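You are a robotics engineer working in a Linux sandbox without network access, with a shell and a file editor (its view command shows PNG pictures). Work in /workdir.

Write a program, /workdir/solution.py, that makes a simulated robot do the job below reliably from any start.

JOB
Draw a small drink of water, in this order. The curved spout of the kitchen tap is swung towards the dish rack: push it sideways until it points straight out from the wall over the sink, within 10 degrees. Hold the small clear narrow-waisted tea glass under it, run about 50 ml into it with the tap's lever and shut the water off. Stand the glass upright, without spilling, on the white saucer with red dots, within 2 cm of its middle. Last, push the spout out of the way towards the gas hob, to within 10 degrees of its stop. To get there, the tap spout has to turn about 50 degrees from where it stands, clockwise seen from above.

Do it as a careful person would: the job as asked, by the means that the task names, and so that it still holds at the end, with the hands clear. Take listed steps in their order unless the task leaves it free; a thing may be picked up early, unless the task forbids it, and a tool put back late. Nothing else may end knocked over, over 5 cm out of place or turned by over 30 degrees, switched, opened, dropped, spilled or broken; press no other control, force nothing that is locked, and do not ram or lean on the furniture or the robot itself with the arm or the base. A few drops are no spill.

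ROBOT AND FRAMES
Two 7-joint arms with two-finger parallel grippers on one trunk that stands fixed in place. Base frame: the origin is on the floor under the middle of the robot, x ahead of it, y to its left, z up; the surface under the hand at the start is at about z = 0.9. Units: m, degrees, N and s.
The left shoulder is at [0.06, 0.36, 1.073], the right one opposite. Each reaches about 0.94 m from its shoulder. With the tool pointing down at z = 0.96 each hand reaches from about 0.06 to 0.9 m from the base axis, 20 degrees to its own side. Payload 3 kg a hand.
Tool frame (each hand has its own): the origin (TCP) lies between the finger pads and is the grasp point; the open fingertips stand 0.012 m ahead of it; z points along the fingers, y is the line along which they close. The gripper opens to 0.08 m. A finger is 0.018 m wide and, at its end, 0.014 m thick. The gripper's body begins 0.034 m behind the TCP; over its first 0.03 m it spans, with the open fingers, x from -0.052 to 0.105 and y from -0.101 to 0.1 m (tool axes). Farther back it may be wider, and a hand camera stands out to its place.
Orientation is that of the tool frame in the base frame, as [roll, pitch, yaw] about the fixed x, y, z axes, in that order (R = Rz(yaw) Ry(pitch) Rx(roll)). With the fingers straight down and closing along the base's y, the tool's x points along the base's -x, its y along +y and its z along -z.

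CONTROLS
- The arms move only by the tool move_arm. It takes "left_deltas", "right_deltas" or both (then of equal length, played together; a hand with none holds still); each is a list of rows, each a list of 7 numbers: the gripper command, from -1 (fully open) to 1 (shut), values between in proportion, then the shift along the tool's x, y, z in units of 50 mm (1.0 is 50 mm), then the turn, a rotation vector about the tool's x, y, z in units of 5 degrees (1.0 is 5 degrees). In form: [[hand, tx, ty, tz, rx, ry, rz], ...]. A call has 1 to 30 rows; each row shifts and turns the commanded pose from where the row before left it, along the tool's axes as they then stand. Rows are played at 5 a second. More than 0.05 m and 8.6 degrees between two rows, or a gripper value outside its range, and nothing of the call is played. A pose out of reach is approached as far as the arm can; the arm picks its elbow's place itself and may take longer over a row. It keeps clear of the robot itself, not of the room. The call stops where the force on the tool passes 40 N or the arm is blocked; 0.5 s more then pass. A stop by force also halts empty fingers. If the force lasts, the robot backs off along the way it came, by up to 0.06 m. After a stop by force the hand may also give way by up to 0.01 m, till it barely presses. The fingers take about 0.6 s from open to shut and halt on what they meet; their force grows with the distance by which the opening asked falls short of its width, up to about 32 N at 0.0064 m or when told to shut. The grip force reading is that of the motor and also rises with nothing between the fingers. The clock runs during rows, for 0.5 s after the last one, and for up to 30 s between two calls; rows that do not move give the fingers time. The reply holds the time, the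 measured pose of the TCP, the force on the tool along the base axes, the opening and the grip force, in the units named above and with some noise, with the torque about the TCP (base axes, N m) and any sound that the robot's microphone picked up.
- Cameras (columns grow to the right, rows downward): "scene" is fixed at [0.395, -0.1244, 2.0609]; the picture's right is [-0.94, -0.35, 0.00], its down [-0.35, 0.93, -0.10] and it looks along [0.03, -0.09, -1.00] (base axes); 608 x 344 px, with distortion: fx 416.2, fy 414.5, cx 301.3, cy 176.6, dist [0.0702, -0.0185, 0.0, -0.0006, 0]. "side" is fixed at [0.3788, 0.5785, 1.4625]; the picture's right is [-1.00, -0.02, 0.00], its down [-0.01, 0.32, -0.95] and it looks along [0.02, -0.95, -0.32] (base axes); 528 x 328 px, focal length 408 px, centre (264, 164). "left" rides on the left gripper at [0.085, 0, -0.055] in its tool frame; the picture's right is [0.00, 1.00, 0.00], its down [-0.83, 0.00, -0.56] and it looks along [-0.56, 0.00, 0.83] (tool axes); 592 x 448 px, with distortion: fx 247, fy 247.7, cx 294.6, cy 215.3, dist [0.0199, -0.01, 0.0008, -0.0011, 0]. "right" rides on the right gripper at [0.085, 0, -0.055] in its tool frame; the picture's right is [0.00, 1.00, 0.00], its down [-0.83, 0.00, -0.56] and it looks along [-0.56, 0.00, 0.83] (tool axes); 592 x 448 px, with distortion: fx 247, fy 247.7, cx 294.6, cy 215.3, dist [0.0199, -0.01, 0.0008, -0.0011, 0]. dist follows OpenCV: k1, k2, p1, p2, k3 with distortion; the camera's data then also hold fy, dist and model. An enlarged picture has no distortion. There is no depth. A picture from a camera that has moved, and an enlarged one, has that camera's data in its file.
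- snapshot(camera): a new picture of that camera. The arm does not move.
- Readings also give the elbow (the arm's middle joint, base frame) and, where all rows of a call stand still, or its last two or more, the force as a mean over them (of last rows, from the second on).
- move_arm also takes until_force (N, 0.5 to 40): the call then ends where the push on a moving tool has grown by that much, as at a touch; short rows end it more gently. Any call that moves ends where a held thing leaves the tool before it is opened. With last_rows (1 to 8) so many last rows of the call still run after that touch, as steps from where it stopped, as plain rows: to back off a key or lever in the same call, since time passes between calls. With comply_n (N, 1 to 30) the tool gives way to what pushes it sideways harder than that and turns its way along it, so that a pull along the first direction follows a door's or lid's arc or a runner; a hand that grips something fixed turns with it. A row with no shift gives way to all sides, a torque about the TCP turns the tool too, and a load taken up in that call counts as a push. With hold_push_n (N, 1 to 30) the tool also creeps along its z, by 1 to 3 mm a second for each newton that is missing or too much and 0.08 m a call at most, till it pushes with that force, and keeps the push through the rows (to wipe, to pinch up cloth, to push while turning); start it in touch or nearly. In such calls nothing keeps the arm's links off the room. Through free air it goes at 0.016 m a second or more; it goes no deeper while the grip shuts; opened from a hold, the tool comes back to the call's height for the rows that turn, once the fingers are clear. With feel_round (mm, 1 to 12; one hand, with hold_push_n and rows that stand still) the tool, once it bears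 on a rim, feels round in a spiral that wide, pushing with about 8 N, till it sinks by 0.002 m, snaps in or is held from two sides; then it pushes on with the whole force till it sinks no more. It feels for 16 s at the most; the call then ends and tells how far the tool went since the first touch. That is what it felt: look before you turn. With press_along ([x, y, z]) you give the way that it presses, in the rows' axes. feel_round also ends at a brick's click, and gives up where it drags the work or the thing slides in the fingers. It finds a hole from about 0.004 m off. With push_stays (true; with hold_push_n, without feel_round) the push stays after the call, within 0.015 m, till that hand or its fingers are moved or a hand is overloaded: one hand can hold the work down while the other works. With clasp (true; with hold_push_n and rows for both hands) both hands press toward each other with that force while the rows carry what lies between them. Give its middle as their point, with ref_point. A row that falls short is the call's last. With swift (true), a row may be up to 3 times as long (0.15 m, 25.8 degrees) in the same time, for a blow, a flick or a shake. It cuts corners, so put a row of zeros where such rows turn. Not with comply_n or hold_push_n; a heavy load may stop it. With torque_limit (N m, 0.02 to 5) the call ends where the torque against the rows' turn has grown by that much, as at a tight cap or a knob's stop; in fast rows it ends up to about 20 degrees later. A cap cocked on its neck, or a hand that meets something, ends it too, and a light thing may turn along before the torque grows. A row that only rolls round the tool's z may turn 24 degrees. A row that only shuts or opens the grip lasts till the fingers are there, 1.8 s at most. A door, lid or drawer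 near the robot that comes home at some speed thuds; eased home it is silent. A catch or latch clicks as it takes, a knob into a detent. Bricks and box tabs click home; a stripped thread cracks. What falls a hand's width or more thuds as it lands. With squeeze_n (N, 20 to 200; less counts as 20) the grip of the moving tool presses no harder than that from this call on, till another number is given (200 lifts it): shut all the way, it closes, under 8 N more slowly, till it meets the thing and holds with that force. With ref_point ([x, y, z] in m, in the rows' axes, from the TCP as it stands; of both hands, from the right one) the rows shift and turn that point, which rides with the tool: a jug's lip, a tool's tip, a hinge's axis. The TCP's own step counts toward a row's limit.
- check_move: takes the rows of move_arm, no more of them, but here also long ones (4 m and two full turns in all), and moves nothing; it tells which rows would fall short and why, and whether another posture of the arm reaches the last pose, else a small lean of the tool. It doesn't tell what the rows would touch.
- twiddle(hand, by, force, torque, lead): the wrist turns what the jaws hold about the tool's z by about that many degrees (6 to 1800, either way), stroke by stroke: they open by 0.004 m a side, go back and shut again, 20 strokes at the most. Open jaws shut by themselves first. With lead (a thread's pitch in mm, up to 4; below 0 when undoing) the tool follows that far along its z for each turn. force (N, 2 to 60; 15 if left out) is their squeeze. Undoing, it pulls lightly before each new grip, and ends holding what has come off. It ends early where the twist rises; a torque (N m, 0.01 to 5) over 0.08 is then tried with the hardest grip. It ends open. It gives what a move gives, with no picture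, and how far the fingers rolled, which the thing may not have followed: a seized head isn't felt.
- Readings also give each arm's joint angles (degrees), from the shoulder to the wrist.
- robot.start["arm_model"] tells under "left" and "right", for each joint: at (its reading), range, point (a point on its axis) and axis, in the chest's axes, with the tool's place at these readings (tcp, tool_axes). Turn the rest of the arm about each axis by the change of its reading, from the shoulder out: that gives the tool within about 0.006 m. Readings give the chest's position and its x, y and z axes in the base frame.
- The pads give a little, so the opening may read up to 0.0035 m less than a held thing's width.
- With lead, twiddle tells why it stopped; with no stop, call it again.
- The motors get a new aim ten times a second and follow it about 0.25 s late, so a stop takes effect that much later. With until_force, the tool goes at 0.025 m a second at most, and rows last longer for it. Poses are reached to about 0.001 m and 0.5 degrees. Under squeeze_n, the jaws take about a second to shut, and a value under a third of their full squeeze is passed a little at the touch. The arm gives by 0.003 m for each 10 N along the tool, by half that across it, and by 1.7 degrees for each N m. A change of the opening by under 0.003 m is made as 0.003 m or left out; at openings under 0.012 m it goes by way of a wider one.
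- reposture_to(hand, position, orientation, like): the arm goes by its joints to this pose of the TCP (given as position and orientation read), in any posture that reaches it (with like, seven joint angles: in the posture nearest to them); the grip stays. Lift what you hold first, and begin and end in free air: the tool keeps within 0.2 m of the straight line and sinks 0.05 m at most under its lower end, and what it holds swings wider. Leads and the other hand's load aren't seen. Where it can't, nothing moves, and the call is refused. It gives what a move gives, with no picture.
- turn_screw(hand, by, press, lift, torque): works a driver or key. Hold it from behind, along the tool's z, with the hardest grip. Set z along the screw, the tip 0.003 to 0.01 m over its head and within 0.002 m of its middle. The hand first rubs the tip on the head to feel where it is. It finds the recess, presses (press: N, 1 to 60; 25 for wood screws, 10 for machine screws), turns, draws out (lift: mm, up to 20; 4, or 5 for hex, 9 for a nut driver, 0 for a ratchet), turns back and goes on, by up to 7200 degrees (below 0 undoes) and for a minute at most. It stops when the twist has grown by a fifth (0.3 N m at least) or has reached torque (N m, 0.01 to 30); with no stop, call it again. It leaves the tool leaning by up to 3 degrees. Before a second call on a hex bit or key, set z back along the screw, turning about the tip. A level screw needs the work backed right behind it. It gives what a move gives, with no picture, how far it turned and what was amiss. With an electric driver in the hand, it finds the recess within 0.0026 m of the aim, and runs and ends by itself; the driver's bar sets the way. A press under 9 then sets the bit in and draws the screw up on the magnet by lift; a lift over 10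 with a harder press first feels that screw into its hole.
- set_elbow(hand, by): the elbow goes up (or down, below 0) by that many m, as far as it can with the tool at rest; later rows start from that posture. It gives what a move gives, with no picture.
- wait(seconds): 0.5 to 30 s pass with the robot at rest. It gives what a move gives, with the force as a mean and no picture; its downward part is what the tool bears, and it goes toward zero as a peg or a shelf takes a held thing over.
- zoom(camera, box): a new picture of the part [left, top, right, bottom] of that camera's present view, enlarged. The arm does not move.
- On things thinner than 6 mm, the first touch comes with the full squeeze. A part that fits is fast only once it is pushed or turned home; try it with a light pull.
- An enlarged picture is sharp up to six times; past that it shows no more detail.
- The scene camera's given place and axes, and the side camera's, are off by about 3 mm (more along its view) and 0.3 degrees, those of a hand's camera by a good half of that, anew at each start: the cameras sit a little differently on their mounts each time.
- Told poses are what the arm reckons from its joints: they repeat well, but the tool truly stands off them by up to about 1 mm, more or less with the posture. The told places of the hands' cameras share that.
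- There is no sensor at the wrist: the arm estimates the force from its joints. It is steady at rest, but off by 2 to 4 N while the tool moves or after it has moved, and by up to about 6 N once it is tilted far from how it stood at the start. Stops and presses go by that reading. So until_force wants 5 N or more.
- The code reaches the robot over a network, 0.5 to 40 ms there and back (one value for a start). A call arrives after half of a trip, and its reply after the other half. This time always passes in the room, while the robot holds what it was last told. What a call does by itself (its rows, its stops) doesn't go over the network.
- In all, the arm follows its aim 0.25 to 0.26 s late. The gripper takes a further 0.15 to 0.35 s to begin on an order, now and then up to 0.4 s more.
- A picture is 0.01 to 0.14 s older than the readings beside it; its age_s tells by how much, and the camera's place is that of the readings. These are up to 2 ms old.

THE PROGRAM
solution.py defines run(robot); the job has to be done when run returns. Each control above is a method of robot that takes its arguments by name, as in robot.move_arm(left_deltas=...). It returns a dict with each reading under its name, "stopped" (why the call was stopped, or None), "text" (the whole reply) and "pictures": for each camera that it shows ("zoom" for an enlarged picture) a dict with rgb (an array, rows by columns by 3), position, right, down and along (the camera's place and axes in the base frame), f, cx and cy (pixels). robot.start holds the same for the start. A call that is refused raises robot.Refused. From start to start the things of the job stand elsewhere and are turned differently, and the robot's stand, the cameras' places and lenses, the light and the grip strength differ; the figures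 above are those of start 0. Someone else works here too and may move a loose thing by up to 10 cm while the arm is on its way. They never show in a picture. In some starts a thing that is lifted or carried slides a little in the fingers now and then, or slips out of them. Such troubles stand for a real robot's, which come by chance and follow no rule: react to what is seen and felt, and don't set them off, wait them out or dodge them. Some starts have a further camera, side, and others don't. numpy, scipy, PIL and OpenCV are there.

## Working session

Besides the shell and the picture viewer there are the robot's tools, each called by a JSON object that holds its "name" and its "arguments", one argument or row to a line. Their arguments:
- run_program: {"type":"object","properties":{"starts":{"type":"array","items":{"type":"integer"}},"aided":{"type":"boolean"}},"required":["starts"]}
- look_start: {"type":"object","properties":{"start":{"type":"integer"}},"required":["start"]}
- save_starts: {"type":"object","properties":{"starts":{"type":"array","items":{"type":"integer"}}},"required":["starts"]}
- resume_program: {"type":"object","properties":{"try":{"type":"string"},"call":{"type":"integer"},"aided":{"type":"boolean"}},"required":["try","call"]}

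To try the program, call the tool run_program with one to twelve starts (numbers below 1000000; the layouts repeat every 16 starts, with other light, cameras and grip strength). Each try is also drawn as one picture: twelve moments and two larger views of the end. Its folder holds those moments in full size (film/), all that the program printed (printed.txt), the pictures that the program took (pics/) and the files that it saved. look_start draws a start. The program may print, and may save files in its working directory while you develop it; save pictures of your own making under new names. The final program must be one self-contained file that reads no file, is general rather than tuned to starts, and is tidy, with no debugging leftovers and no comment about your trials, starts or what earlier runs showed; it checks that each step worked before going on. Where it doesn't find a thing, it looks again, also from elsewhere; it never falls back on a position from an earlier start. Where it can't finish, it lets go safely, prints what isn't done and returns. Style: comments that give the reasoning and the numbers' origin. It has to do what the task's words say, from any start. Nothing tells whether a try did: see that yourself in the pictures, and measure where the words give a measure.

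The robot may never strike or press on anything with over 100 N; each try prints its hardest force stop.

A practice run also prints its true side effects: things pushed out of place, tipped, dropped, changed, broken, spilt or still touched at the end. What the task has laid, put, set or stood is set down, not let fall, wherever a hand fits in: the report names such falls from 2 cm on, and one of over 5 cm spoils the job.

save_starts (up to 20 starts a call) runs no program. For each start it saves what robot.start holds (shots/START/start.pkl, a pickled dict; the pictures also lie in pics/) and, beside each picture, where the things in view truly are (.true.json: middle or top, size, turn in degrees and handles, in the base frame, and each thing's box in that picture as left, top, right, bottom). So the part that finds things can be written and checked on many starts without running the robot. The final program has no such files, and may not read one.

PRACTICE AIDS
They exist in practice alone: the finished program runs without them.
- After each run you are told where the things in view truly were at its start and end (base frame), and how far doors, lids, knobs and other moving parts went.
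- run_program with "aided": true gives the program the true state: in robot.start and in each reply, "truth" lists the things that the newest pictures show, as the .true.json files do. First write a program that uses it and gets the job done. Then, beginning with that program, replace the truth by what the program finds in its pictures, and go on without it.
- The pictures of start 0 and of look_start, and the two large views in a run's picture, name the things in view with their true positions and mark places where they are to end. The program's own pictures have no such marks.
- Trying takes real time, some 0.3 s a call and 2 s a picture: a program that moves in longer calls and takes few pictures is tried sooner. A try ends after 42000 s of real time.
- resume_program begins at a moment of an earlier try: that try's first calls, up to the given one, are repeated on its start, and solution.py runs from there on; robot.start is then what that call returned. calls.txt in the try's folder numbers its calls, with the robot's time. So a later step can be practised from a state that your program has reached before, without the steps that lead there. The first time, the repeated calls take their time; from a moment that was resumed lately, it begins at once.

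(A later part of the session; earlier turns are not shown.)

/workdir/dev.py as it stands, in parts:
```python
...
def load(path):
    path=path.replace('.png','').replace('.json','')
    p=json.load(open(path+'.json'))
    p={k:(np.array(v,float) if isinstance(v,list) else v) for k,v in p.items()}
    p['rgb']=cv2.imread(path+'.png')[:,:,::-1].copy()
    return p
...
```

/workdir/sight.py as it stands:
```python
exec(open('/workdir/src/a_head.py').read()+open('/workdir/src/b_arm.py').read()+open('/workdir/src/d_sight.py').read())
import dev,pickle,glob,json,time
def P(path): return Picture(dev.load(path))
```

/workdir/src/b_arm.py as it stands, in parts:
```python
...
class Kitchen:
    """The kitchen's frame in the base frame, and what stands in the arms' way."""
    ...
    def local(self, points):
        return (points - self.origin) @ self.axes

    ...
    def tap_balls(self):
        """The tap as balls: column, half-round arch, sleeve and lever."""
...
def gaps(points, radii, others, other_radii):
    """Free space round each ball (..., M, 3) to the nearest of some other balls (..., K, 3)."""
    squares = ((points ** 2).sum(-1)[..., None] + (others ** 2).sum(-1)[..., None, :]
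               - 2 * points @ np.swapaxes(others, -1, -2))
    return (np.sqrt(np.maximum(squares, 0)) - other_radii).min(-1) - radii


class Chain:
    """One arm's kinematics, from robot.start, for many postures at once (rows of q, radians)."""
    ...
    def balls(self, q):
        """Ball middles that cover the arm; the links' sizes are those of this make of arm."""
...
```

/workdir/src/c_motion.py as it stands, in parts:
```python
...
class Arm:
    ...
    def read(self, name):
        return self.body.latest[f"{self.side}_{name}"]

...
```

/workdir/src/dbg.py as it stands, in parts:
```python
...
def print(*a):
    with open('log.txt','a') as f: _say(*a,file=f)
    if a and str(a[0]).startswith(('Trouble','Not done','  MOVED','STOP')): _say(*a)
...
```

{"name": "run_program", "arguments": {
  "starts": [10,22,23,24,25,26,27,28],
  "aided": true
}}

```text
start 10: the program ran to its end; ended at 176 s after 138 calls; force stops 0; side effects: none; picture: runs/023_start10/film.png
truly, at the start (base frame, m): tap spout middle [0.688, -0.223, 1.117], turned to 50.0 degrees (shut -35.0, open 50.0); tea glass middle [0.365, -0.659, 0.943], turned -133.0 degrees; tea saucer middle [0.49, -0.473, 0.908], turned -90.0 degrees; glass wall cupboard door middle [0.528, -0.371, 1.754], turned to 0.0 degrees (shut 0.0, open 92.0); serving spoon middle [0.58, -0.571, 1.005], turned 119.0 degrees
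truly, at the end (base frame, m): tap spout middle [0.666, -0.104, 1.117], turned to -28.6 degrees (shut -35.0, open 50.0); tea glass middle [0.487, -0.471, 0.948], turned -165.0 degrees; tea saucer middle [0.49, -0.473, 0.908], turned -90.0 degrees; blue dish cloth middle [0.374, 0.167, 0.916], its own corners [[0.287, 0.197, 0.901], [0.335, 0.097, 0.902], [0.454, 0.079, 0.901], [0.414, 0.279, 0.924]], 51% lying open; kitchen tap lever middle [0.694, -0.22, 0.967], turned to -0.0 degrees (shut 0.0, open 48.0); silk posy in foam middle [0.74, 0.11, 1.026], turned -90.0 degrees; front right hob knob middle [0.605, 0.325, 0.97], turned to 0.0 degrees (shut 0.0, open 160.0); soap pump middle [0.75, -0.305, 1.06], slid to -0.0 (shut 0.0, open 0.014); lace pot middle [0.74, 0.108, 0.963], turned -90.0 degrees; back right hob knob middle [0.69, 0.325, 0.97], turned to 0.0 degrees (shut 0.0, open 160.0); washing-up liquid dispenser middle [0.765, -0.305, 0.968], turned -90.0 degrees; sink caddy middle [0.765, -0.35, 0.927], turned -90.0 degrees; jar of pepper paste middle [0.63, -0.45, 0.95], turned -94.0 degrees
truly, parts that move: tap spout turns from -35 (shut) to 50 (open) degrees: 50 at the start, -28.6 to 50 on the way, -28.6 at the end; glass wall cupboard door turns from 0 (shut) to 92 (open) degrees: 0 at the start, 0 to 0 on the way, 0 at the end; front left hob knob turns from 0 (shut) to 160 (open) degrees: 0 at the start, 0 to 0 on the way, 0 at the end; hob spark button slides from 0 (shut) to 3 (open) mm: -0 at the start, -0 to -0 on the way, -0 at the end; back left hob knob turns from 0 (shut) to 160 (open) degrees: 0 at the start, 0 to 0 on the way, 0 at the end; front right hob knob turns from 0 (shut) to 160 (open) degrees: 0 at the start, 0 to 0 on the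 way, 0 at the end; back right hob knob turns from 0 (shut) to 160 (open) degrees: 0 at the start, 0 to 0 on the way, 0 at the end; hob drawer slides from 0 (shut) to 379 (open) mm: 0 at the start, 0 to 0 on the way, 0 at the end

start 22: the program ran to its end; ended at 176 s after 132 calls; force stops 0; side effects: none; picture: runs/023_start22/film.png
truly, at the start (base frame, m): tap spout middle [0.688, -0.173, 1.117], turned to 50.0 degrees (shut -35.0, open 50.0); tea glass middle [0.291, -0.608, 0.943], turned 163.0 degrees; tea saucer middle [0.469, -0.362, 0.908], turned -15.0 degrees; glass wall cupboard door middle [0.528, -0.321, 1.754], turned to 0.0 degrees (shut 0.0, open 92.0); serving spoon middle [0.58, -0.521, 1.005], turned 119.0 degrees
truly, at the end (base frame, m): tap spout middle [0.666, -0.053, 1.117], turned to -29.3 degrees (shut -35.0, open 50.0); tea glass middle [0.465, -0.36, 0.948], turned 73.0 degrees; tea saucer middle [0.469, -0.362, 0.908], turned -15.0 degrees; kitchen tap lever middle [0.694, -0.17, 0.968], turned to 0.0 degrees (shut 0.0, open 48.0); silk posy in foam middle [0.74, 0.16, 1.026], turned -90.0 degrees; lace pot middle [0.74, 0.158, 0.963], turned -90.0 degrees; soap pump middle [0.75, -0.255, 1.06], slid to -0.0 (shut 0.0, open 0.014); washing-up liquid dispenser middle [0.765, -0.255, 0.968], turned -90.0 degrees; sink caddy middle [0.765, -0.3, 0.927], turned -90.0 degrees; jar of pepper paste middle [0.63, -0.4, 0.95], turned -94.0 degrees
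truly, parts that move: tap spout turns from -35 (shut) to 50 (open) degrees: 50 at the start, -29.3 to 50 on the way, -29.3 at the end; glass wall cupboard door turns from 0 (shut) to 92 (open) degrees: 0 at the start, 0 to 0 on the way, 0 at the end; hob spark button slides from 0 (shut) to 3 (open) mm: -0 at the start, -0 to -0 on the way, -0 at the end; front left hob knob turns from 0 (shut) to 160 (open) degrees: 0 at the start, 0 to 0 on the way, 0 at the end; back left hob knob turns from 0 (shut) to 160 (open) degrees: 0 at the start, 0 to 0 on the way, 0 at the end; front right hob knob turns from 0 (shut) to 160 (open) degrees: 0 at the start, 0 to 0 on the way, 0 at the end; back right hob knob turns from 0 (shut) to 160 (open) degrees: 0 at the start, 0 to 0 on the way, 0 at the end; hob drawer slides from 0 (shut) to 379 (open) mm: 0 at the start, 0 to 0 on the way, 0 at the end

start 23: the program ran to its end; ended at 174 s after 137 calls; force stops 0; side effects: none; picture: runs/023_start23/film.png
truly, at the start (base frame, m): tap spout middle [0.688, -0.223, 1.117], turned to 50.0 degrees (shut -35.0, open 50.0); tea glass middle [0.321, -0.552, 0.943], turned -65.0 degrees; tea saucer middle [0.357, -0.366, 0.908], turned -2.0 degrees; serving spoon middle [0.58, -0.571, 1.005], turned 119.0 degrees; serving spoon middle [0.624, -0.574, 1.009], turned 34.0 degrees
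truly, at the end (base frame, m): tap spout middle [0.666, -0.103, 1.117], turned to -29.4 degrees (shut -35.0, open 50.0); tea glass middle [0.356, -0.368, 0.948], turned -35.0 degrees; tea saucer middle [0.357, -0.366, 0.908], turned -2.0 degrees; blue dish cloth middle [0.374, 0.167, 0.916], its own corners [[0.287, 0.197, 0.901], [0.335, 0.097, 0.902], [0.454, 0.079, 0.901], [0.414, 0.279, 0.924]], 51% lying open; kitchen tap lever middle [0.694, -0.22, 0.967], turned to -0.0 degrees (shut 0.0, open 48.0); silk posy in foam middle [0.74, 0.11, 1.026], turned -90.0 degrees; lace pot middle [0.74, 0.108, 0.963], turned -90.0 degrees; soap pump middle [0.75, -0.305, 1.06], slid to -0.0 (shut 0.0, open 0.014); back right hob knob middle [0.69, 0.325, 0.97], turned to 0.0 degrees (shut 0.0, open 160.0); washing-up liquid dispenser middle [0.765, -0.305, 0.968], turned -90.0 degrees; sink caddy middle [0.765, -0.35, 0.927], turned -90.0 degrees; jar of pepper paste middle [0.63, -0.45, 0.95], turned -94.0 degrees
truly, parts that move: tap spout turns from -35 (shut) to 50 (open) degrees: 50 at the start, -29.4 to 50 on the way, -29.4 at the end; front left hob knob turns from 0 (shut) to 160 (open) degrees: 0 at the start, 0 to 0 on the way, 0 at the end; hob spark button slides from 0 (shut) to 3 (open) mm: -0 at the start, -0 to -0 on the way, -0 at the end; back left hob knob turns from 0 (shut) to 160 (open) degrees: 0 at the start, 0 to 0 on the way, 0 at the end; front right hob knob turns from 0 (shut) to 160 (open) degrees: 0 at the start, 0 to 0 on the way, 0 at the end; back right hob knob turns from 0 (shut) to 160 (open) degrees: 0 at the start, 0 to 0 on the way, 0 at the end; hob drawer slides from 0 (shut) to 379 (open) mm: 0 at the start, 0 to 0 on the way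, 0 at the end; soap pump slides from 0 (shut) to 14 (open) mm: -0 at the start, -0 to -0 on the way, -0 at the end

start 24: the program ran to its end; ended at 171 s after 134 calls; force stops 0; side effects: none; picture: runs/023_start24/film.png
truly, at the start (base frame, m): tap spout middle [0.688, -0.273, 1.117], turned to 50.0 degrees (shut -35.0, open 50.0); tea glass middle [0.329, -0.559, 0.943], turned -7.0 degrees; tea saucer middle [0.37, -0.413, 0.908], turned 91.0 degrees; glass wall cupboard door middle [0.528, -0.421, 1.754], turned to 0.0 degrees (shut 0.0, open 92.0)
truly, at the end (base frame, m): tap spout middle [0.666, -0.154, 1.117], turned to -28.8 degrees (shut -35.0, open 50.0); tea glass middle [0.373, -0.416, 0.948], turned 24.0 degrees; tea saucer middle [0.37, -0.413, 0.908], turned 91.0 degrees; blue dish cloth middle [0.374, 0.117, 0.916], its own corners [[0.287, 0.147, 0.901], [0.335, 0.047, 0.902], [0.454, 0.029, 0.901], [0.414, 0.229, 0.924]], 51% lying open; back left hob knob middle [0.52, 0.275, 0.97], turned to 0.0 degrees (shut 0.0, open 160.0); kitchen tap lever middle [0.694, -0.27, 0.967], turned to -0.0 degrees (shut 0.0, open 48.0); silk posy in foam middle [0.74, 0.06, 1.026], turned -90.0 degrees; front right hob knob middle [0.605, 0.275, 0.97], turned to 0.0 degrees (shut 0.0, open 160.0); soap pump middle [0.75, -0.355, 1.06], slid to -0.0 (shut 0.0, open 0.014); lace pot middle [0.74, 0.058, 0.963], turned -90.0 degrees; back right hob knob middle [0.69, 0.275, 0.97], turned to 0.0 degrees (shut 0.0, open 160.0); washing-up liquid dispenser middle [0.765, -0.355, 0.968], turned -90.0 degrees; sink caddy middle [0.765, -0.4, 0.927], turned -90.0 degrees; jar of pepper paste middle [0.63, -0.5, 0.95], turned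 -94.0 degrees
truly, parts that move: tap spout turns from -35 (shut) to 50 (open) degrees: 50 at the start, -28.8 to 50 on the way, -28.8 at the end; glass wall cupboard door turns from 0 (shut) to 92 (open) degrees: 0 at the start, 0 to 0 on the way, 0 at the end; front left hob knob turns from 0 (shut) to 160 (open) degrees: 0 at the start, 0 to 0 on the way, 0 at the end; hob spark button slides from 0 (shut) to 3 (open) mm: -0 at the start, -0 to -0 on the way, -0 at the end; back left hob knob turns from 0 (shut) to 160 (open) degrees: 0 at the start, 0 to 0 on the way, 0 at the end; front right hob knob turns from 0 (shut) to 160 (open) degrees: 0 at the start, 0 to 0 on the way, 0 at the end; back right hob knob turns from 0 (shut) to 160 (open) degrees: 0 at the start, 0 to 0 on the way, 0 at the end; hob drawer slides from 0 (shut) to 379 (open) mm: 0 at the start, 0 to 0 on the way, 0 at the end

start 25: the program ran to its end; ended at 179 s after 137 calls; force stops 0; side effects: none; picture: runs/023_start25/film.png
truly, at the start (base frame, m): tap spout middle [0.638, -0.273, 1.117], turned to 50.0 degrees (shut -35.0, open 50.0); tea glass middle [0.475, -0.467, 0.943], turned 73.0 degrees; tea saucer middle [0.333, -0.634, 0.908], turned 101.0 degrees; glass wall cupboard door middle [0.478, -0.421, 1.754], turned to 0.0 degrees (shut 0.0, open 92.0); serving spoon middle [0.53, -0.621, 1.005], turned 119.0 degrees
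truly, at the end (base frame, m): tap spout middle [0.616, -0.153, 1.117], turned to -29.1 degrees (shut -35.0, open 50.0); tea glass middle [0.332, -0.637, 0.948], turned 163.0 degrees; tea saucer middle [0.333, -0.634, 0.908], turned 101.0 degrees; blue dish cloth middle [0.324, 0.117, 0.916], its own corners [[0.237, 0.147, 0.901], [0.285, 0.047, 0.902], [0.404, 0.029, 0.901], [0.364, 0.229, 0.924]], 51% lying open; kitchen tap lever middle [0.644, -0.27, 0.967], turned to -0.0 degrees (shut 0.0, open 48.0); silk posy in foam middle [0.69, 0.06, 1.026], turned -90.0 degrees; lace pot middle [0.69, 0.058, 0.963], turned -90.0 degrees; soap pump middle [0.7, -0.355, 1.06], slid to -0.0 (shut 0.0, open 0.014); washing-up liquid dispenser middle [0.715, -0.355, 0.968], turned -90.0 degrees; sink caddy middle [0.715, -0.4, 0.927], turned -90.0 degrees; jar of pepper paste middle [0.58, -0.5, 0.95], turned -94.0 degrees
truly, parts that move: tap spout turns from -35 (shut) to 50 (open) degrees: 50 at the start, -29.1 to 50 on the way, -29.1 at the end; glass wall cupboard door turns from 0 (shut) to 92 (open) degrees: 0 at the start, 0 to 0 on the way, 0 at the end; front left hob knob turns from 0 (shut) to 160 (open) degrees: 0 at the start, 0 to 0 on the way, 0 at the end; hob spark button slides from 0 (shut) to 3 (open) mm: -0 at the start, -0 to -0 on the way, -0 at the end; back left hob knob turns from 0 (shut) to 160 (open) degrees: 0 at the start, 0 to 0 on the way, 0 at the end; front right hob knob turns from 0 (shut) to 160 (open) degrees: 0 at the start, 0 to 0 on the way, 0 at the end; back right hob knob turns from 0 (shut) to 160 (open) degrees: 0 at the start, 0 to 0 on the way, 0 at the end; soap pump slides from 0 (shut) to 14 (open) mm: -0 at the start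, -0 to -0 on the way, -0 at the end

start 26: the program ran to its end; ended at 173 s after 135 calls; force stops 0; side effects: none; picture: runs/023_start26/film.png
truly, at the start (base frame, m): tap spout middle [0.688, -0.224, 1.117], turned to 50.0 degrees (shut -35.0, open 50.0); tea glass middle [0.365, -0.659, 0.943], turned -133.0 degrees; tea saucer middle [0.49, -0.473, 0.908], turned -90.0 degrees; glass wall cupboard door middle [0.528, -0.371, 1.754], turned to 0.0 degrees (shut 0.0, open 92.0); serving spoon middle [0.58, -0.571, 1.005], turned 119.0 degrees
truly, at the end (base frame, m): tap spout middle [0.666, -0.103, 1.117], turned to -29.1 degrees (shut -35.0, open 50.0); tea glass middle [0.488, -0.467, 0.948], turned -138.0 degrees; tea saucer middle [0.49, -0.473, 0.908], turned -90.0 degrees; blue dish cloth middle [0.374, 0.167, 0.916], its own corners [[0.287, 0.197, 0.901], [0.335, 0.097, 0.902], [0.454, 0.079, 0.901], [0.414, 0.279, 0.924]], 51% lying open; back left hob knob middle [0.52, 0.325, 0.97], turned to 0.0 degrees (shut 0.0, open 160.0); kitchen tap lever middle [0.694, -0.221, 0.967], turned to -0.0 degrees (shut 0.0, open 48.0); silk posy in foam middle [0.74, 0.11, 1.026], turned -90.0 degrees; front right hob knob middle [0.605, 0.325, 0.97], turned to 0.0 degrees (shut 0.0, open 160.0); soap pump middle [0.75, -0.305, 1.06], slid to -0.0 (shut 0.0, open 0.014); lace pot middle [0.74, 0.108, 0.963], turned -90.0 degrees; back right hob knob middle [0.69, 0.325, 0.97], turned to 0.0 degrees (shut 0.0, open 160.0); washing-up liquid dispenser middle [0.765, -0.305, 0.968], turned -90.0 degrees; steel soup pot middle [0.455, 0.505, 1.027], turned -90.0 degrees; sink caddy middle [0.765, -0.35, 0.927], turned -90.0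 degrees; jar of pepper paste middle [0.63, -0.45, 0.95], turned -94.0 degrees
truly, parts that move: tap spout turns from -35 (shut) to 50 (open) degrees: 50 at the start, -29.1 to 50 on the way, -29.1 at the end; glass wall cupboard door turns from 0 (shut) to 92 (open) degrees: 0 at the start, 0 to 0 on the way, 0 at the end; front left hob knob turns from 0 (shut) to 160 (open) degrees: 0 at the start, 0 to 0 on the way, 0 at the end; hob spark button slides from 0 (shut) to 3 (open) mm: -0 at the start, -0 to -0 on the way, -0 at the end; back left hob knob turns from 0 (shut) to 160 (open) degrees: 0 at the start, 0 to 0 on the way, 0 at the end; front right hob knob turns from 0 (shut) to 160 (open) degrees: 0 at the start, 0 to 0 on the way, 0 at the end; back right hob knob turns from 0 (shut) to 160 (open) degrees: 0 at the start, 0 to 0 on the way, 0 at the end; soap pump slides from 0 (shut) to 14 (open) mm: -0 at the start, -0 to -0 on the way, -0 at the end

start 27: the program ran to its end; ended at 178 s after 134 calls; force stops 0; side effects: none; picture: runs/023_start27/film.png
truly, at the start (base frame, m): tap spout middle [0.638, -0.223, 1.117], turned to 50.0 degrees (shut -35.0, open 50.0); tea glass middle [0.29, -0.704, 0.943], turned 71.0 degrees; tea saucer middle [0.376, -0.46, 0.908], turned -67.0 degrees; glass wall cupboard door middle [0.478, -0.371, 1.754], turned to 0.0 degrees (shut 0.0, open 92.0); corner wall cupboard door middle [0.478, -0.662, 1.754], turned to 0.0 degrees (shut 0.0, open 92.0); serving spoon middle [0.53, -0.571, 1.005], turned 119.0 degrees; serving spoon middle [0.574, -0.574, 1.009], turned 34.0 degrees; serving spoon middle [0.552, -0.606, 1.003], turned -82.0 degrees; kitchen tap lever middle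 [0.644, -0.22, 0.967], turned to -0.0 degrees (shut 0.0, open 48.0)
truly, at the end (base frame, m): tap spout middle [0.616, -0.103, 1.117], turned to -29.1 degrees (shut -35.0, open 50.0); tea glass middle [0.374, -0.459, 0.948], turned 132.0 degrees; tea saucer middle [0.376, -0.46, 0.908], turned -67.0 degrees; blue dish cloth middle [0.324, 0.167, 0.916], its own corners [[0.237, 0.197, 0.901], [0.285, 0.097, 0.902], [0.404, 0.079, 0.901], [0.364, 0.279, 0.924]], 51% lying open; kitchen tap lever middle [0.644, -0.22, 0.967], turned to -0.0 degrees (shut 0.0, open 48.0); silk posy in foam middle [0.69, 0.11, 1.026], turned -90.0 degrees; front right hob knob middle [0.555, 0.325, 0.97], turned to 0.0 degrees (shut 0.0, open 160.0); soap pump middle [0.7, -0.305, 1.06], slid to -0.0 (shut 0.0, open 0.014); lace pot middle [0.69, 0.108, 0.963], turned -90.0 degrees; back right hob knob middle [0.64, 0.325, 0.97], turned to 0.0 degrees (shut 0.0, open 160.0); washing-up liquid dispenser middle [0.715, -0.305, 0.968], turned -90.0 degrees; steel soup pot lid middle [0.405, 0.505, 1.089], turned -90.0 degrees; steel soup pot middle [0.405, 0.505, 1.027], turned -90.0 degrees; sink caddy middle [0.715, -0.35, 0.927], turned -90.0 degrees; jar of pepper paste middle [0.58, -0.45, 0.95], turned -94.0 degrees
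truly, parts that move: tap spout turns from -35 (shut) to 50 (open) degrees: 50 at the start, -29.1 to 50 on the way, -29.1 at the end; glass wall cupboard door turns from 0 (shut) to 92 (open) degrees: 0 at the start, 0 to 0 on the way, 0 at the end; corner wall cupboard door turns from 0 (shut) to 92 (open) degrees: 0 at the start, 0 to 0 on the way, 0 at the end; kitchen tap lever turns from 0 (shut) to 48 (open) degrees: -0 at the start, -0 to 4.1 on the way, -0 at the end; front left hob knob turns from 0 (shut) to 160 (open) degrees: 0 at the start, 0 to 0 on the way, 0 at the end; back left hob knob turns from 0 (shut) to 160 (open) degrees: 0 at the start, 0 to 0 on the way, 0 at the end; hob spark button slides from 0 (shut) to 3 (open) mm: -0 at the start, -0 to -0 on the way, -0 at the end; front right hob knob turns from 0 (shut) to 160 (open) degrees: 0 at the start, 0 to 0 on the way, 0 at the end

start 28: the program ran to its end; ended at 19 s after 11 calls; force stops 1, the hardest at 139 N; side effects: tap spout is still touched; picture: runs/023_start28/film.png
truly, at the start (base frame, m): tap spout middle [0.788, -0.174, 1.117], turned to 50.0 degrees (shut -35.0, open 50.0); tea glass middle [0.538, -0.584, 0.943], turned -141.0 degrees; tea saucer middle [0.492, -0.417, 0.908], turned -150.0 degrees; serving spoon middle [0.68, -0.521, 1.005], turned 119.0 degrees; serving spoon middle [0.723, -0.524, 1.009], turned 34.0 degrees; serving spoon middle [0.701, -0.556, 1.003], turned -82.0 degrees; glass wall cupboard door middle [0.628, -0.321, 1.754], turned to 0.0 degrees (shut 0.0, open 92.0); cutlery cup middle [0.7, -0.535, 0.967], turned -90.0 degrees; jar of pepper paste middle [0.73, -0.4, 0.95], turned -94.0 degrees
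truly, at the end (base frame, m): tap spout middle [0.788, -0.174, 1.117], turned to 50.0 degrees (shut -35.0, open 50.0); tea glass middle [0.538, -0.584, 0.943], turned -141.0 degrees; tea saucer middle [0.492, -0.417, 0.908], turned -150.0 degrees; kitchen tap lever middle [0.794, -0.171, 0.967], turned to -0.0 degrees (shut 0.0, open 48.0); soap pump middle [0.85, -0.255, 1.06], slid to -0.0 (shut 0.0, open 0.014); blue dish cloth middle [0.474, 0.217, 0.916], its own corners [[0.387, 0.247, 0.901], [0.435, 0.147, 0.902], [0.554, 0.129, 0.901], [0.514, 0.329, 0.924]], 51% lying open; jar of pepper paste middle [0.73, -0.4, 0.95], turned -94.0 degrees; washing-up liquid dispenser middle [0.865, -0.255, 0.968], turned -90.0 degrees; front left hob knob middle [0.535, 0.375, 0.97], turned to 0.0 degrees (shut 0.0, open 160.0); sink caddy middle [0.865, -0.3, 0.927], turned -90.0 degrees; hob spark button middle [0.455, 0.375, 0.964], slid to -0.0 (shut 0.0, open 0.003); back left hob knob middle [0.62, 0.375, 0.97], turned to 0.0 degrees (shut 0.0, open 160.0); dish sponge middle [0.865, -0.345, 0.921]; serving spoon middle [0.68, -0.521, 1.005], turned 119.0 degrees; front right hob knob middle [0.705, 0.375, 0.97], turned to 0.0 degrees (shut 0.0, open 160.0); serving spoon middle [0.723, -0.524, 1.009], turned 34.0 degrees
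truly, parts that move: tap spout turns from -35 (shut) to 50 (open) degrees: 50 at the start, 50 to 50 on the way, 50 at the end; glass wall cupboard door turns from 0 (shut) to 92 (open) degrees: 0 at the start, 0 to 0 on the way, 0 at the end; hob spark button slides from 0 (shut) to 3 (open) mm: -0 at the start, -0 to -0 on the way, -0 at the end; front left hob knob turns from 0 (shut) to 160 (open) degrees: 0 at the start, 0 to 0 on the way, 0 at the end; back left hob knob turns from 0 (shut) to 160 (open) degrees: 0 at the start, 0 to 0 on the way, 0 at the end; front right hob knob turns from 0 (shut) to 160 (open) degrees: 0 at the start, 0 to 0 on the way, 0 at the end; back right hob knob turns from 0 (shut) to 160 (open) degrees: 0 at the start, 0 to 0 on the way, 0 at the end; hob drawer slides from 0 (shut) to 379 (open) mm: 0 at the start, 0 to 0 on the way, 0 at the end
STOP #11 stopped (right hand): the force on the tool passed its limit at 139 N (the readings are from after the stop); the commanded pose is now the measured one []
Not done: swing the spout over the sink; fill the glass and stand it on the saucer; push the spout towards the hob. Reason: the right arm was stopped (stopped (right hand): the force on the tool passed its limit at 139 N (the readings are from after the stop); the commanded pose is now the measured one).
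```

```bash
cd /workdir && cat runs/023_start28/log.txt | cut -c1-200 | head -22; cat > t39.py <<'E'
from sight import *
import re
st=pickle.load(open('shots/28/start.pkl','rb')); c=Chain(st,'right'); k=Kitchen((0.8523,-0.1022),0); k.spout_angle=50
qs=np.radians([eval(re.search(r' q (\[[^]]*\])',l).group(1)) for l in open('runs/023_start28/log.txt') if re.match(r'#\d+ \S+ \S+ r ',l)])
for a,b in zip(qs,qs[1:]):
  o=[]
  for s in np.linspace(0,1,5)[1:]:
    q=a+s*(b-a); B=c.balls(q[None])[0]; f=gaps(B[:c.MOVING],c.RADII[:c.MOVING],*k.tap_balls()); i=f.argmin(); o.append('%d:%d'%(i,f[i]*1000))
  print(o,k.local(B[i]).round(3))
E
python3 t39.py
```

```text
== find_kitchen
   find_sink [ 0.613  -0.1316] 0.00
   find_yaw -0.25000000000254374 0.00
   find_spout (None, None) 0.00
   find_spout ((50.125), None) 0.00
== park_left
#1 1.9 repo l [0.4271, 0.041, 1.2997] F [0.5, 0.9, -3.3] w 0.0801 0.0 q [26, -14, 6, 102, 20, 89, 3] dq 0.3 ([0.538, -0.584, 0.943], 0)  
#2 3.5 repo l [0.4612, 0.0478, 1.2543] F [-0.2, 0.4, -1.8] w 0.0801 0.1 q [23, -16, 2, 116, 38, 76, -34] dq 0.6 ([0.538, -0.584, 0.943], 0)  
#3 5.1 repo l [0.5016, 0.0891, 1.2063] F [-0.6, 1.0, -3.2] w 0.0801 0.1 q [20, -18, -2, 129, 56, 62, -71] dq 1.3 ([0.538, -0.584, 0.943], 0)  
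#4 6.7 repo l [0.5299, 0.1684, 1.1402] F [0.0, -0.2, -2.3] w 0.0801 0.1 q [16, -20, -5, 141, 74, 49, -107] dq 0.9 ([0.538, -0.584, 0.943], 0)  
#5 7.4 move l [0.53, 0.1668, 1.1401] F [-0.7, 0.4, -1.8] w 0.0801 0.0 q [16, -20, -5, 142, 74, 48, -108]  ([0.538, -0.584, 0.943], 0)  
== swing_spout
#6 8.8 move r [0.5098, -0.3992, 1.339] F [0.7, -0.8, 0.1] w 0.05 0.0 q [-2, -15, -2, 95, -1, 100, -4]  ([0.538, -0.584, 0.943], 0)  
#7 12.8 repo r [0.3719, -0.4209, 1.3964] F [2.2, -1.8, -1.0] w 0.05 0.0 q [-16, -46, 8, 116, -10, 90, -15] dq 1.0 ([0.538, -0.584, 0.943], 0)  
#8 14.8 repo r [0.2605, -0.414, 1.3886] F [2.3, -1.0, 0.7] w 0.05 0.0 q [22, -64, 7, 133, -49, 106, 5] dq 53.0 ([0.538, -0.584, 0.943], 0)  
#9 16.4 repo r [0.4709, -0.267, 1.2285] F [1.5, -1.4, 0.9] w 0.05 0.0 q [-11, -31, 35, 129, -31, 78, -15] dq 0.5 ([0.538, -0.584, 0.943], 0)  
#10 18.1 repo r [0.5928, -0.2082, 1.0355] F [0.8, -2.0, -0.3] w 0.05 0.1 q [-39, 2, 57, 124, -11, 50, -35] dq 5.9 ([0.538, -0.584, 0.943], 0)  
#11 19.4 repo r [0.6367, -0.1984, 1.0331] F [1.5, -1.4, -0.2] w 0.05 0.0 q [-56, 15, 72, 123, -4, 38, -43] dq 22.1 ([0.538, -0.584, 0.943], 0) stopped (right hand): the force on the tool passed its li
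STOP #11 stopped (right hand): the force on the tool passed its limit at 139 N (the readings are from after the stop); the commanded pose is now the measured one []
Not done: swing the spout over the sink; fill the glass and stand it on the saucer; push the spout towards the hob. Reason: the right arm was stopped (stopped (right hand): the force on the tool passe
['2:344', '2:381', '2:414', '2:444'] [-0.482 -0.274  1.384]
['2:461', '12:482', '12:499', '12:514'] [-0.601 -0.22   1.365]
['12:464', '20:396', '20:322', '20:255'] [-0.368 -0.103  1.258]
['4:188', '4:126', '4:80', '4:46'] [-0.198 -0.138  1.104]
['4:35', '14:25', '4:17', '4:9'] [-0.16  -0.147  1.088]
```

View /workdir/runs/023_start28/film.png

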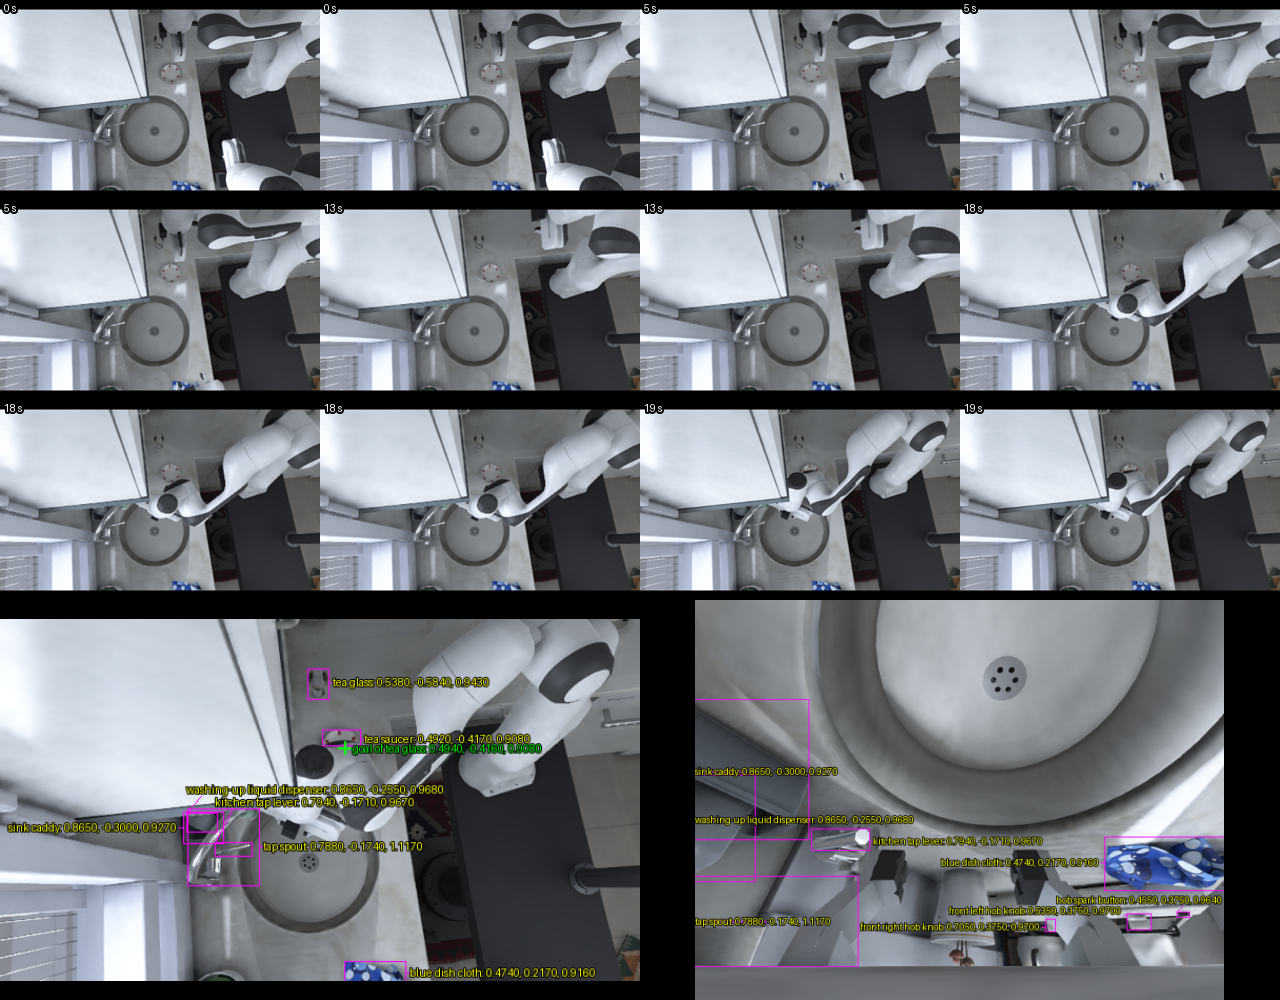

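```bash
cd /workdir && python3 - <<'E'
import re,glob,numpy as np
D=[]
for f in sorted(glob.glob('runs/02*/log.txt')+glob.glob('runs/01[6-9]*/printed.txt')):
    for l in open(f):
        m=re.search(r' q (\[[^]]*\]) dq (\S+)',l)
        if m and 'stopped' not in l: D.append((float(m.group(2)),f[5:16],l.split()[0],l.split()[3],m.group(1)))
d=np.array([x[0] for x in D]); print(len(d),np.percentile(d,[50,75,90,97,99]))
for x in sorted(D)[::-1][:22]: print(*x)
import pickle
print(pickle.load(open('shots/28/start.pkl','rb'))['arm_model']['right']['range'])
E
```

```text
1034 [ 1.5    2.8    3.8    6.    23.661]
111.6 020_start7/ #89 r [7, -50, -21, 150, 78, 54, -62]
111.5 020_start7/ #54 r [7, -50, -22, 149, 78, 55, -62]
68.2 017_start1/ #98 r [-37, -56, -13, 151, 76, 83, -43]
68.1 017_start1/ #53 r [-37, -55, -13, 151, 76, 83, -43]
55.6 022_start11 #93 r [32, -76, -36, 170, 6, 24, -15]
53.0 023_start28 #8 r [22, -64, 7, 133, -49, 106, 5]
49.8 021_start14 #8 r [-8, -46, 10, 135, -46, 63, 0]
30.7 023_start25 #8 r [-1, -71, -37, 155, -17, 56, -28]
26.7 022_start11 #54 r [40, -82, -48, 170, -23, 26, 4]
26.5 020_start9/ #89 r [35, -81, -48, 169, -23, 30, -1]
26.4 020_start9/ #54 r [35, -81, -48, 169, -23, 30, -1]
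18.1 017_start2/ #95 r [-33, -65, 40, 160, 72, 14, -45]
18.1 017_start2/ #53 r [-33, -65, 40, 160, 73, 14, -46]
11.5 020_start7/ #53 r [57, -70, -50, 152, -23, 45, -26]
9.7 023_start25 #10 r [70, -73, -71, 142, -44, 39, -26]
9.3 020_start9/ #10 r [71, -73, -71, 141, -44, 39, -26]
9.3 016_start0/ #89 r [-62, -75, 31, 147, 29, 92, -69]
9.2 020_start9/ #126 r [44, -78, -53, 150, -55, 64, -42]
8.5 023_start25 #9 r [32, -70, -52, 148, -27, 47, -30]
8.1 021_start12 #9 r [-60, 1, 63, 124, -1, 50, -44]
6.7 016_start2/ #52 r [-73, -33, 36, 146, 24, 85, -172]
6.4 016_start2/ #37 r [-78, -51, 30, 146, 24, 93, -131]
[[-164.0, 164.0], [-99.0, 99.0], [-164.0, 164.0], [6.0, 174.0], [-164.0, 164.0], [-33.0, 179.0], [-209.0, 119.0]]
```

```bash
cd /workdir && cat > t40.py <<'E'
from sight import *
import re
exec(open('src/c_motion.py').read())
for f,n in (('020_start7',54),('017_start1',53),('022_start11',93),('022_start11',54),('023_start28',8),('021_start14',8),('023_start25',8),('020_start9',54),('017_start2',53)):
    p=f'runs/{f}/log.txt' if f>'020' else f'runs/{f}/printed.txt'
    L={int(m.group(1)):(np.array(eval(m.group(3))),m.group(4),m.group(2)) for m in (re.match(r'#(\d+) \S+ \S+ r (\[[^]]*\]).* q (\[[^]]*\]) (dq \S+)?',l) for l in open(p)) if m}
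    ks=[k for k in sorted(L) if n-3<=k<=n+2]
    print(f)
    for k in ks: print('   ',k,L[k][2],L[k][0],L[k][1] or '')
E
python3 t40.py
```

```text
020_start7
    52 [0.4149, -0.3276, 1.1067] [ 63 -61 -49 147 -35  78 -47] 
    53 [0.4574, -0.3077, 1.1994] [ 57 -70 -50 152 -23  45 -26] dq 11.5
    54 [0.4591, -0.3611, 1.3132] [  7 -50 -22 149  78  55 -62] dq 111.5
    55 [0.5233, -0.3588, 1.2196] [ 39 -44 -46 143  49  44 -36] dq 0.8
    56 [0.5935, -0.3206, 1.1065] [ 72 -38 -71 137  20  33 -11] dq 2.1
017_start1
    51 [0.3813, -0.3318, 1.1039] [ 34 -52 -31 154 -10  69 -69] 
    52 [0.3993, -0.3657, 1.2249] [ 28 -69 -35 156   4  52 -38] dq 5.4
    53 [0.3659, -0.457, 1.335] [-37 -55 -13 151  76  83 -43] dq 68.1
    54 [0.4576, -0.4489, 1.2287] [  4 -42 -34 148  60  62 -32] dq 0.2
    55 [0.5436, -0.3695, 1.0951] [ 43 -29 -53 144  44  42 -22] dq 1.3
022_start11
    90 [0.6172, -0.2239, 0.9729] [ 107  -46 -101  135  -50   18   44] 
    91 [0.5955, -0.2537, 1.019] [ 93 -48 -88 139 -47  25  40] 
    92 [0.5966, -0.2531, 1.0204] [ 94 -50 -88 138 -47  28  41] dq 3.3
    93 [0.4092, -0.3234, 1.2089] [ 32 -76 -36 170   6  24 -15] dq 55.6
    94 [0.3732, -0.2789, 1.1616] [ 48 -75 -41 161 -15  56 -29] dq 2.2
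    95 [0.3689, -0.3315, 1.1062] [ 64 -74 -47 152 -39  87 -41] dq 2.9
022_start11
    52 [0.3691, -0.3317, 1.1063] [ 67 -77 -48 152 -41  89 -39] 
    53 [0.4052, -0.3157, 1.1387] [ 56 -82 -51 160 -42  59 -10] dq 3.2
    54 [0.4092, -0.3235, 1.2087] [ 40 -82 -48 170 -23  26   4] dq 26.7
    55 [0.5107, -0.2901, 1.1312] [ 66 -65 -67 154 -33  26  22] dq 3.4
    56 [0.5969, -0.2533, 1.0208] [ 94 -50 -88 138 -47  28  41] dq 3.5
023_start28
    6 [0.5098, -0.3992, 1.339] [ -2 -15  -2  95  -1 100  -4] 
    7 [0.3719, -0.4209, 1.3964] [-16 -46   8 116 -10  90 -15] dq 1.0
    8 [0.2605, -0.414, 1.3886] [ 22 -64   7 133 -49 106   5] dq 53.0
    9 [0.4709, -0.267, 1.2285] [-11 -31  35 129 -31  78 -15] dq 0.5
    10 [0.5928, -0.2082, 1.0355] [-39   2  57 124 -11  50 -35] dq 5.9
021_start14
    6 [0.4776, -0.4438, 1.3427] [ -6 -19  -4  98  -1 100 -10] 
    7 [0.4473, -0.4303, 1.3838] [-32 -42  17 118   2  74 -24] dq 0.9
    8 [0.4454, -0.4367, 1.3573] [ -8 -46  10 135 -46  63   0] dq 49.8
    9 [0.6258, -0.3136, 1.079] [-43  -6  50 127 -20  42 -28] dq 0.4
    10 [0.7125, -0.2666, 1.147] [-77  35  89 119   6  22 -55] dq 0.9
023_start25
    6 [0.3365, -0.4053, 1.3622] [  5 -41  -7 112  -5 109  -2] 
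    7 [0.2922, -0.5482, 1.3079] [ 13 -66 -26 132 -25  91  -4] dq 2.1
    8 [0.332, -0.5707, 1.2065] [ -1 -71 -37 155 -17  56 -28] dq 30.7
    9 [0.445, -0.517, 1.209] [ 32 -70 -52 148 -27  47 -30] dq 8.5
    10 [0.5599, -0.3682, 1.147] [ 70 -73 -71 142 -44  39 -26] dq 9.7
020_start9
    52 [0.3654, -0.3792, 1.1075] [ 65 -83 -50 149 -43  96 -42] 
    53 [0.4029, -0.3572, 1.1316] [ 51 -83 -52 158 -42  64 -17] dq 5.0
    54 [0.4125, -0.3553, 1.1914] [ 35 -81 -48 169 -23  30  -1] dq 26.4
    55 [0.5093, -0.333, 1.1252] [ 62 -68 -68 153 -36  32  18] dq 0.2
    56 [0.5951, -0.3003, 1.0209] [ 88 -53 -87 138 -46  31  35] dq 3.1
017_start2
    51 [0.3818, -0.2778, 1.1055] [ -57  -66   45  148   52   99 -119] 
    52 [0.4628, -0.3046, 1.1651] [-54 -73  46 153  70  67 -85] dq 1.2
    53 [0.4576, -0.3572, 1.2608] [-33 -65  40 160  73  14 -46] dq 18.1
    54 [0.5586, -0.3006, 1.1006] [-46 -35  57 148  67  22 -37] dq 1.6
    55 [0.5942, -0.1989, 1.0208] [-57  -7  72 136  62  31 -29] dq 4.4
```

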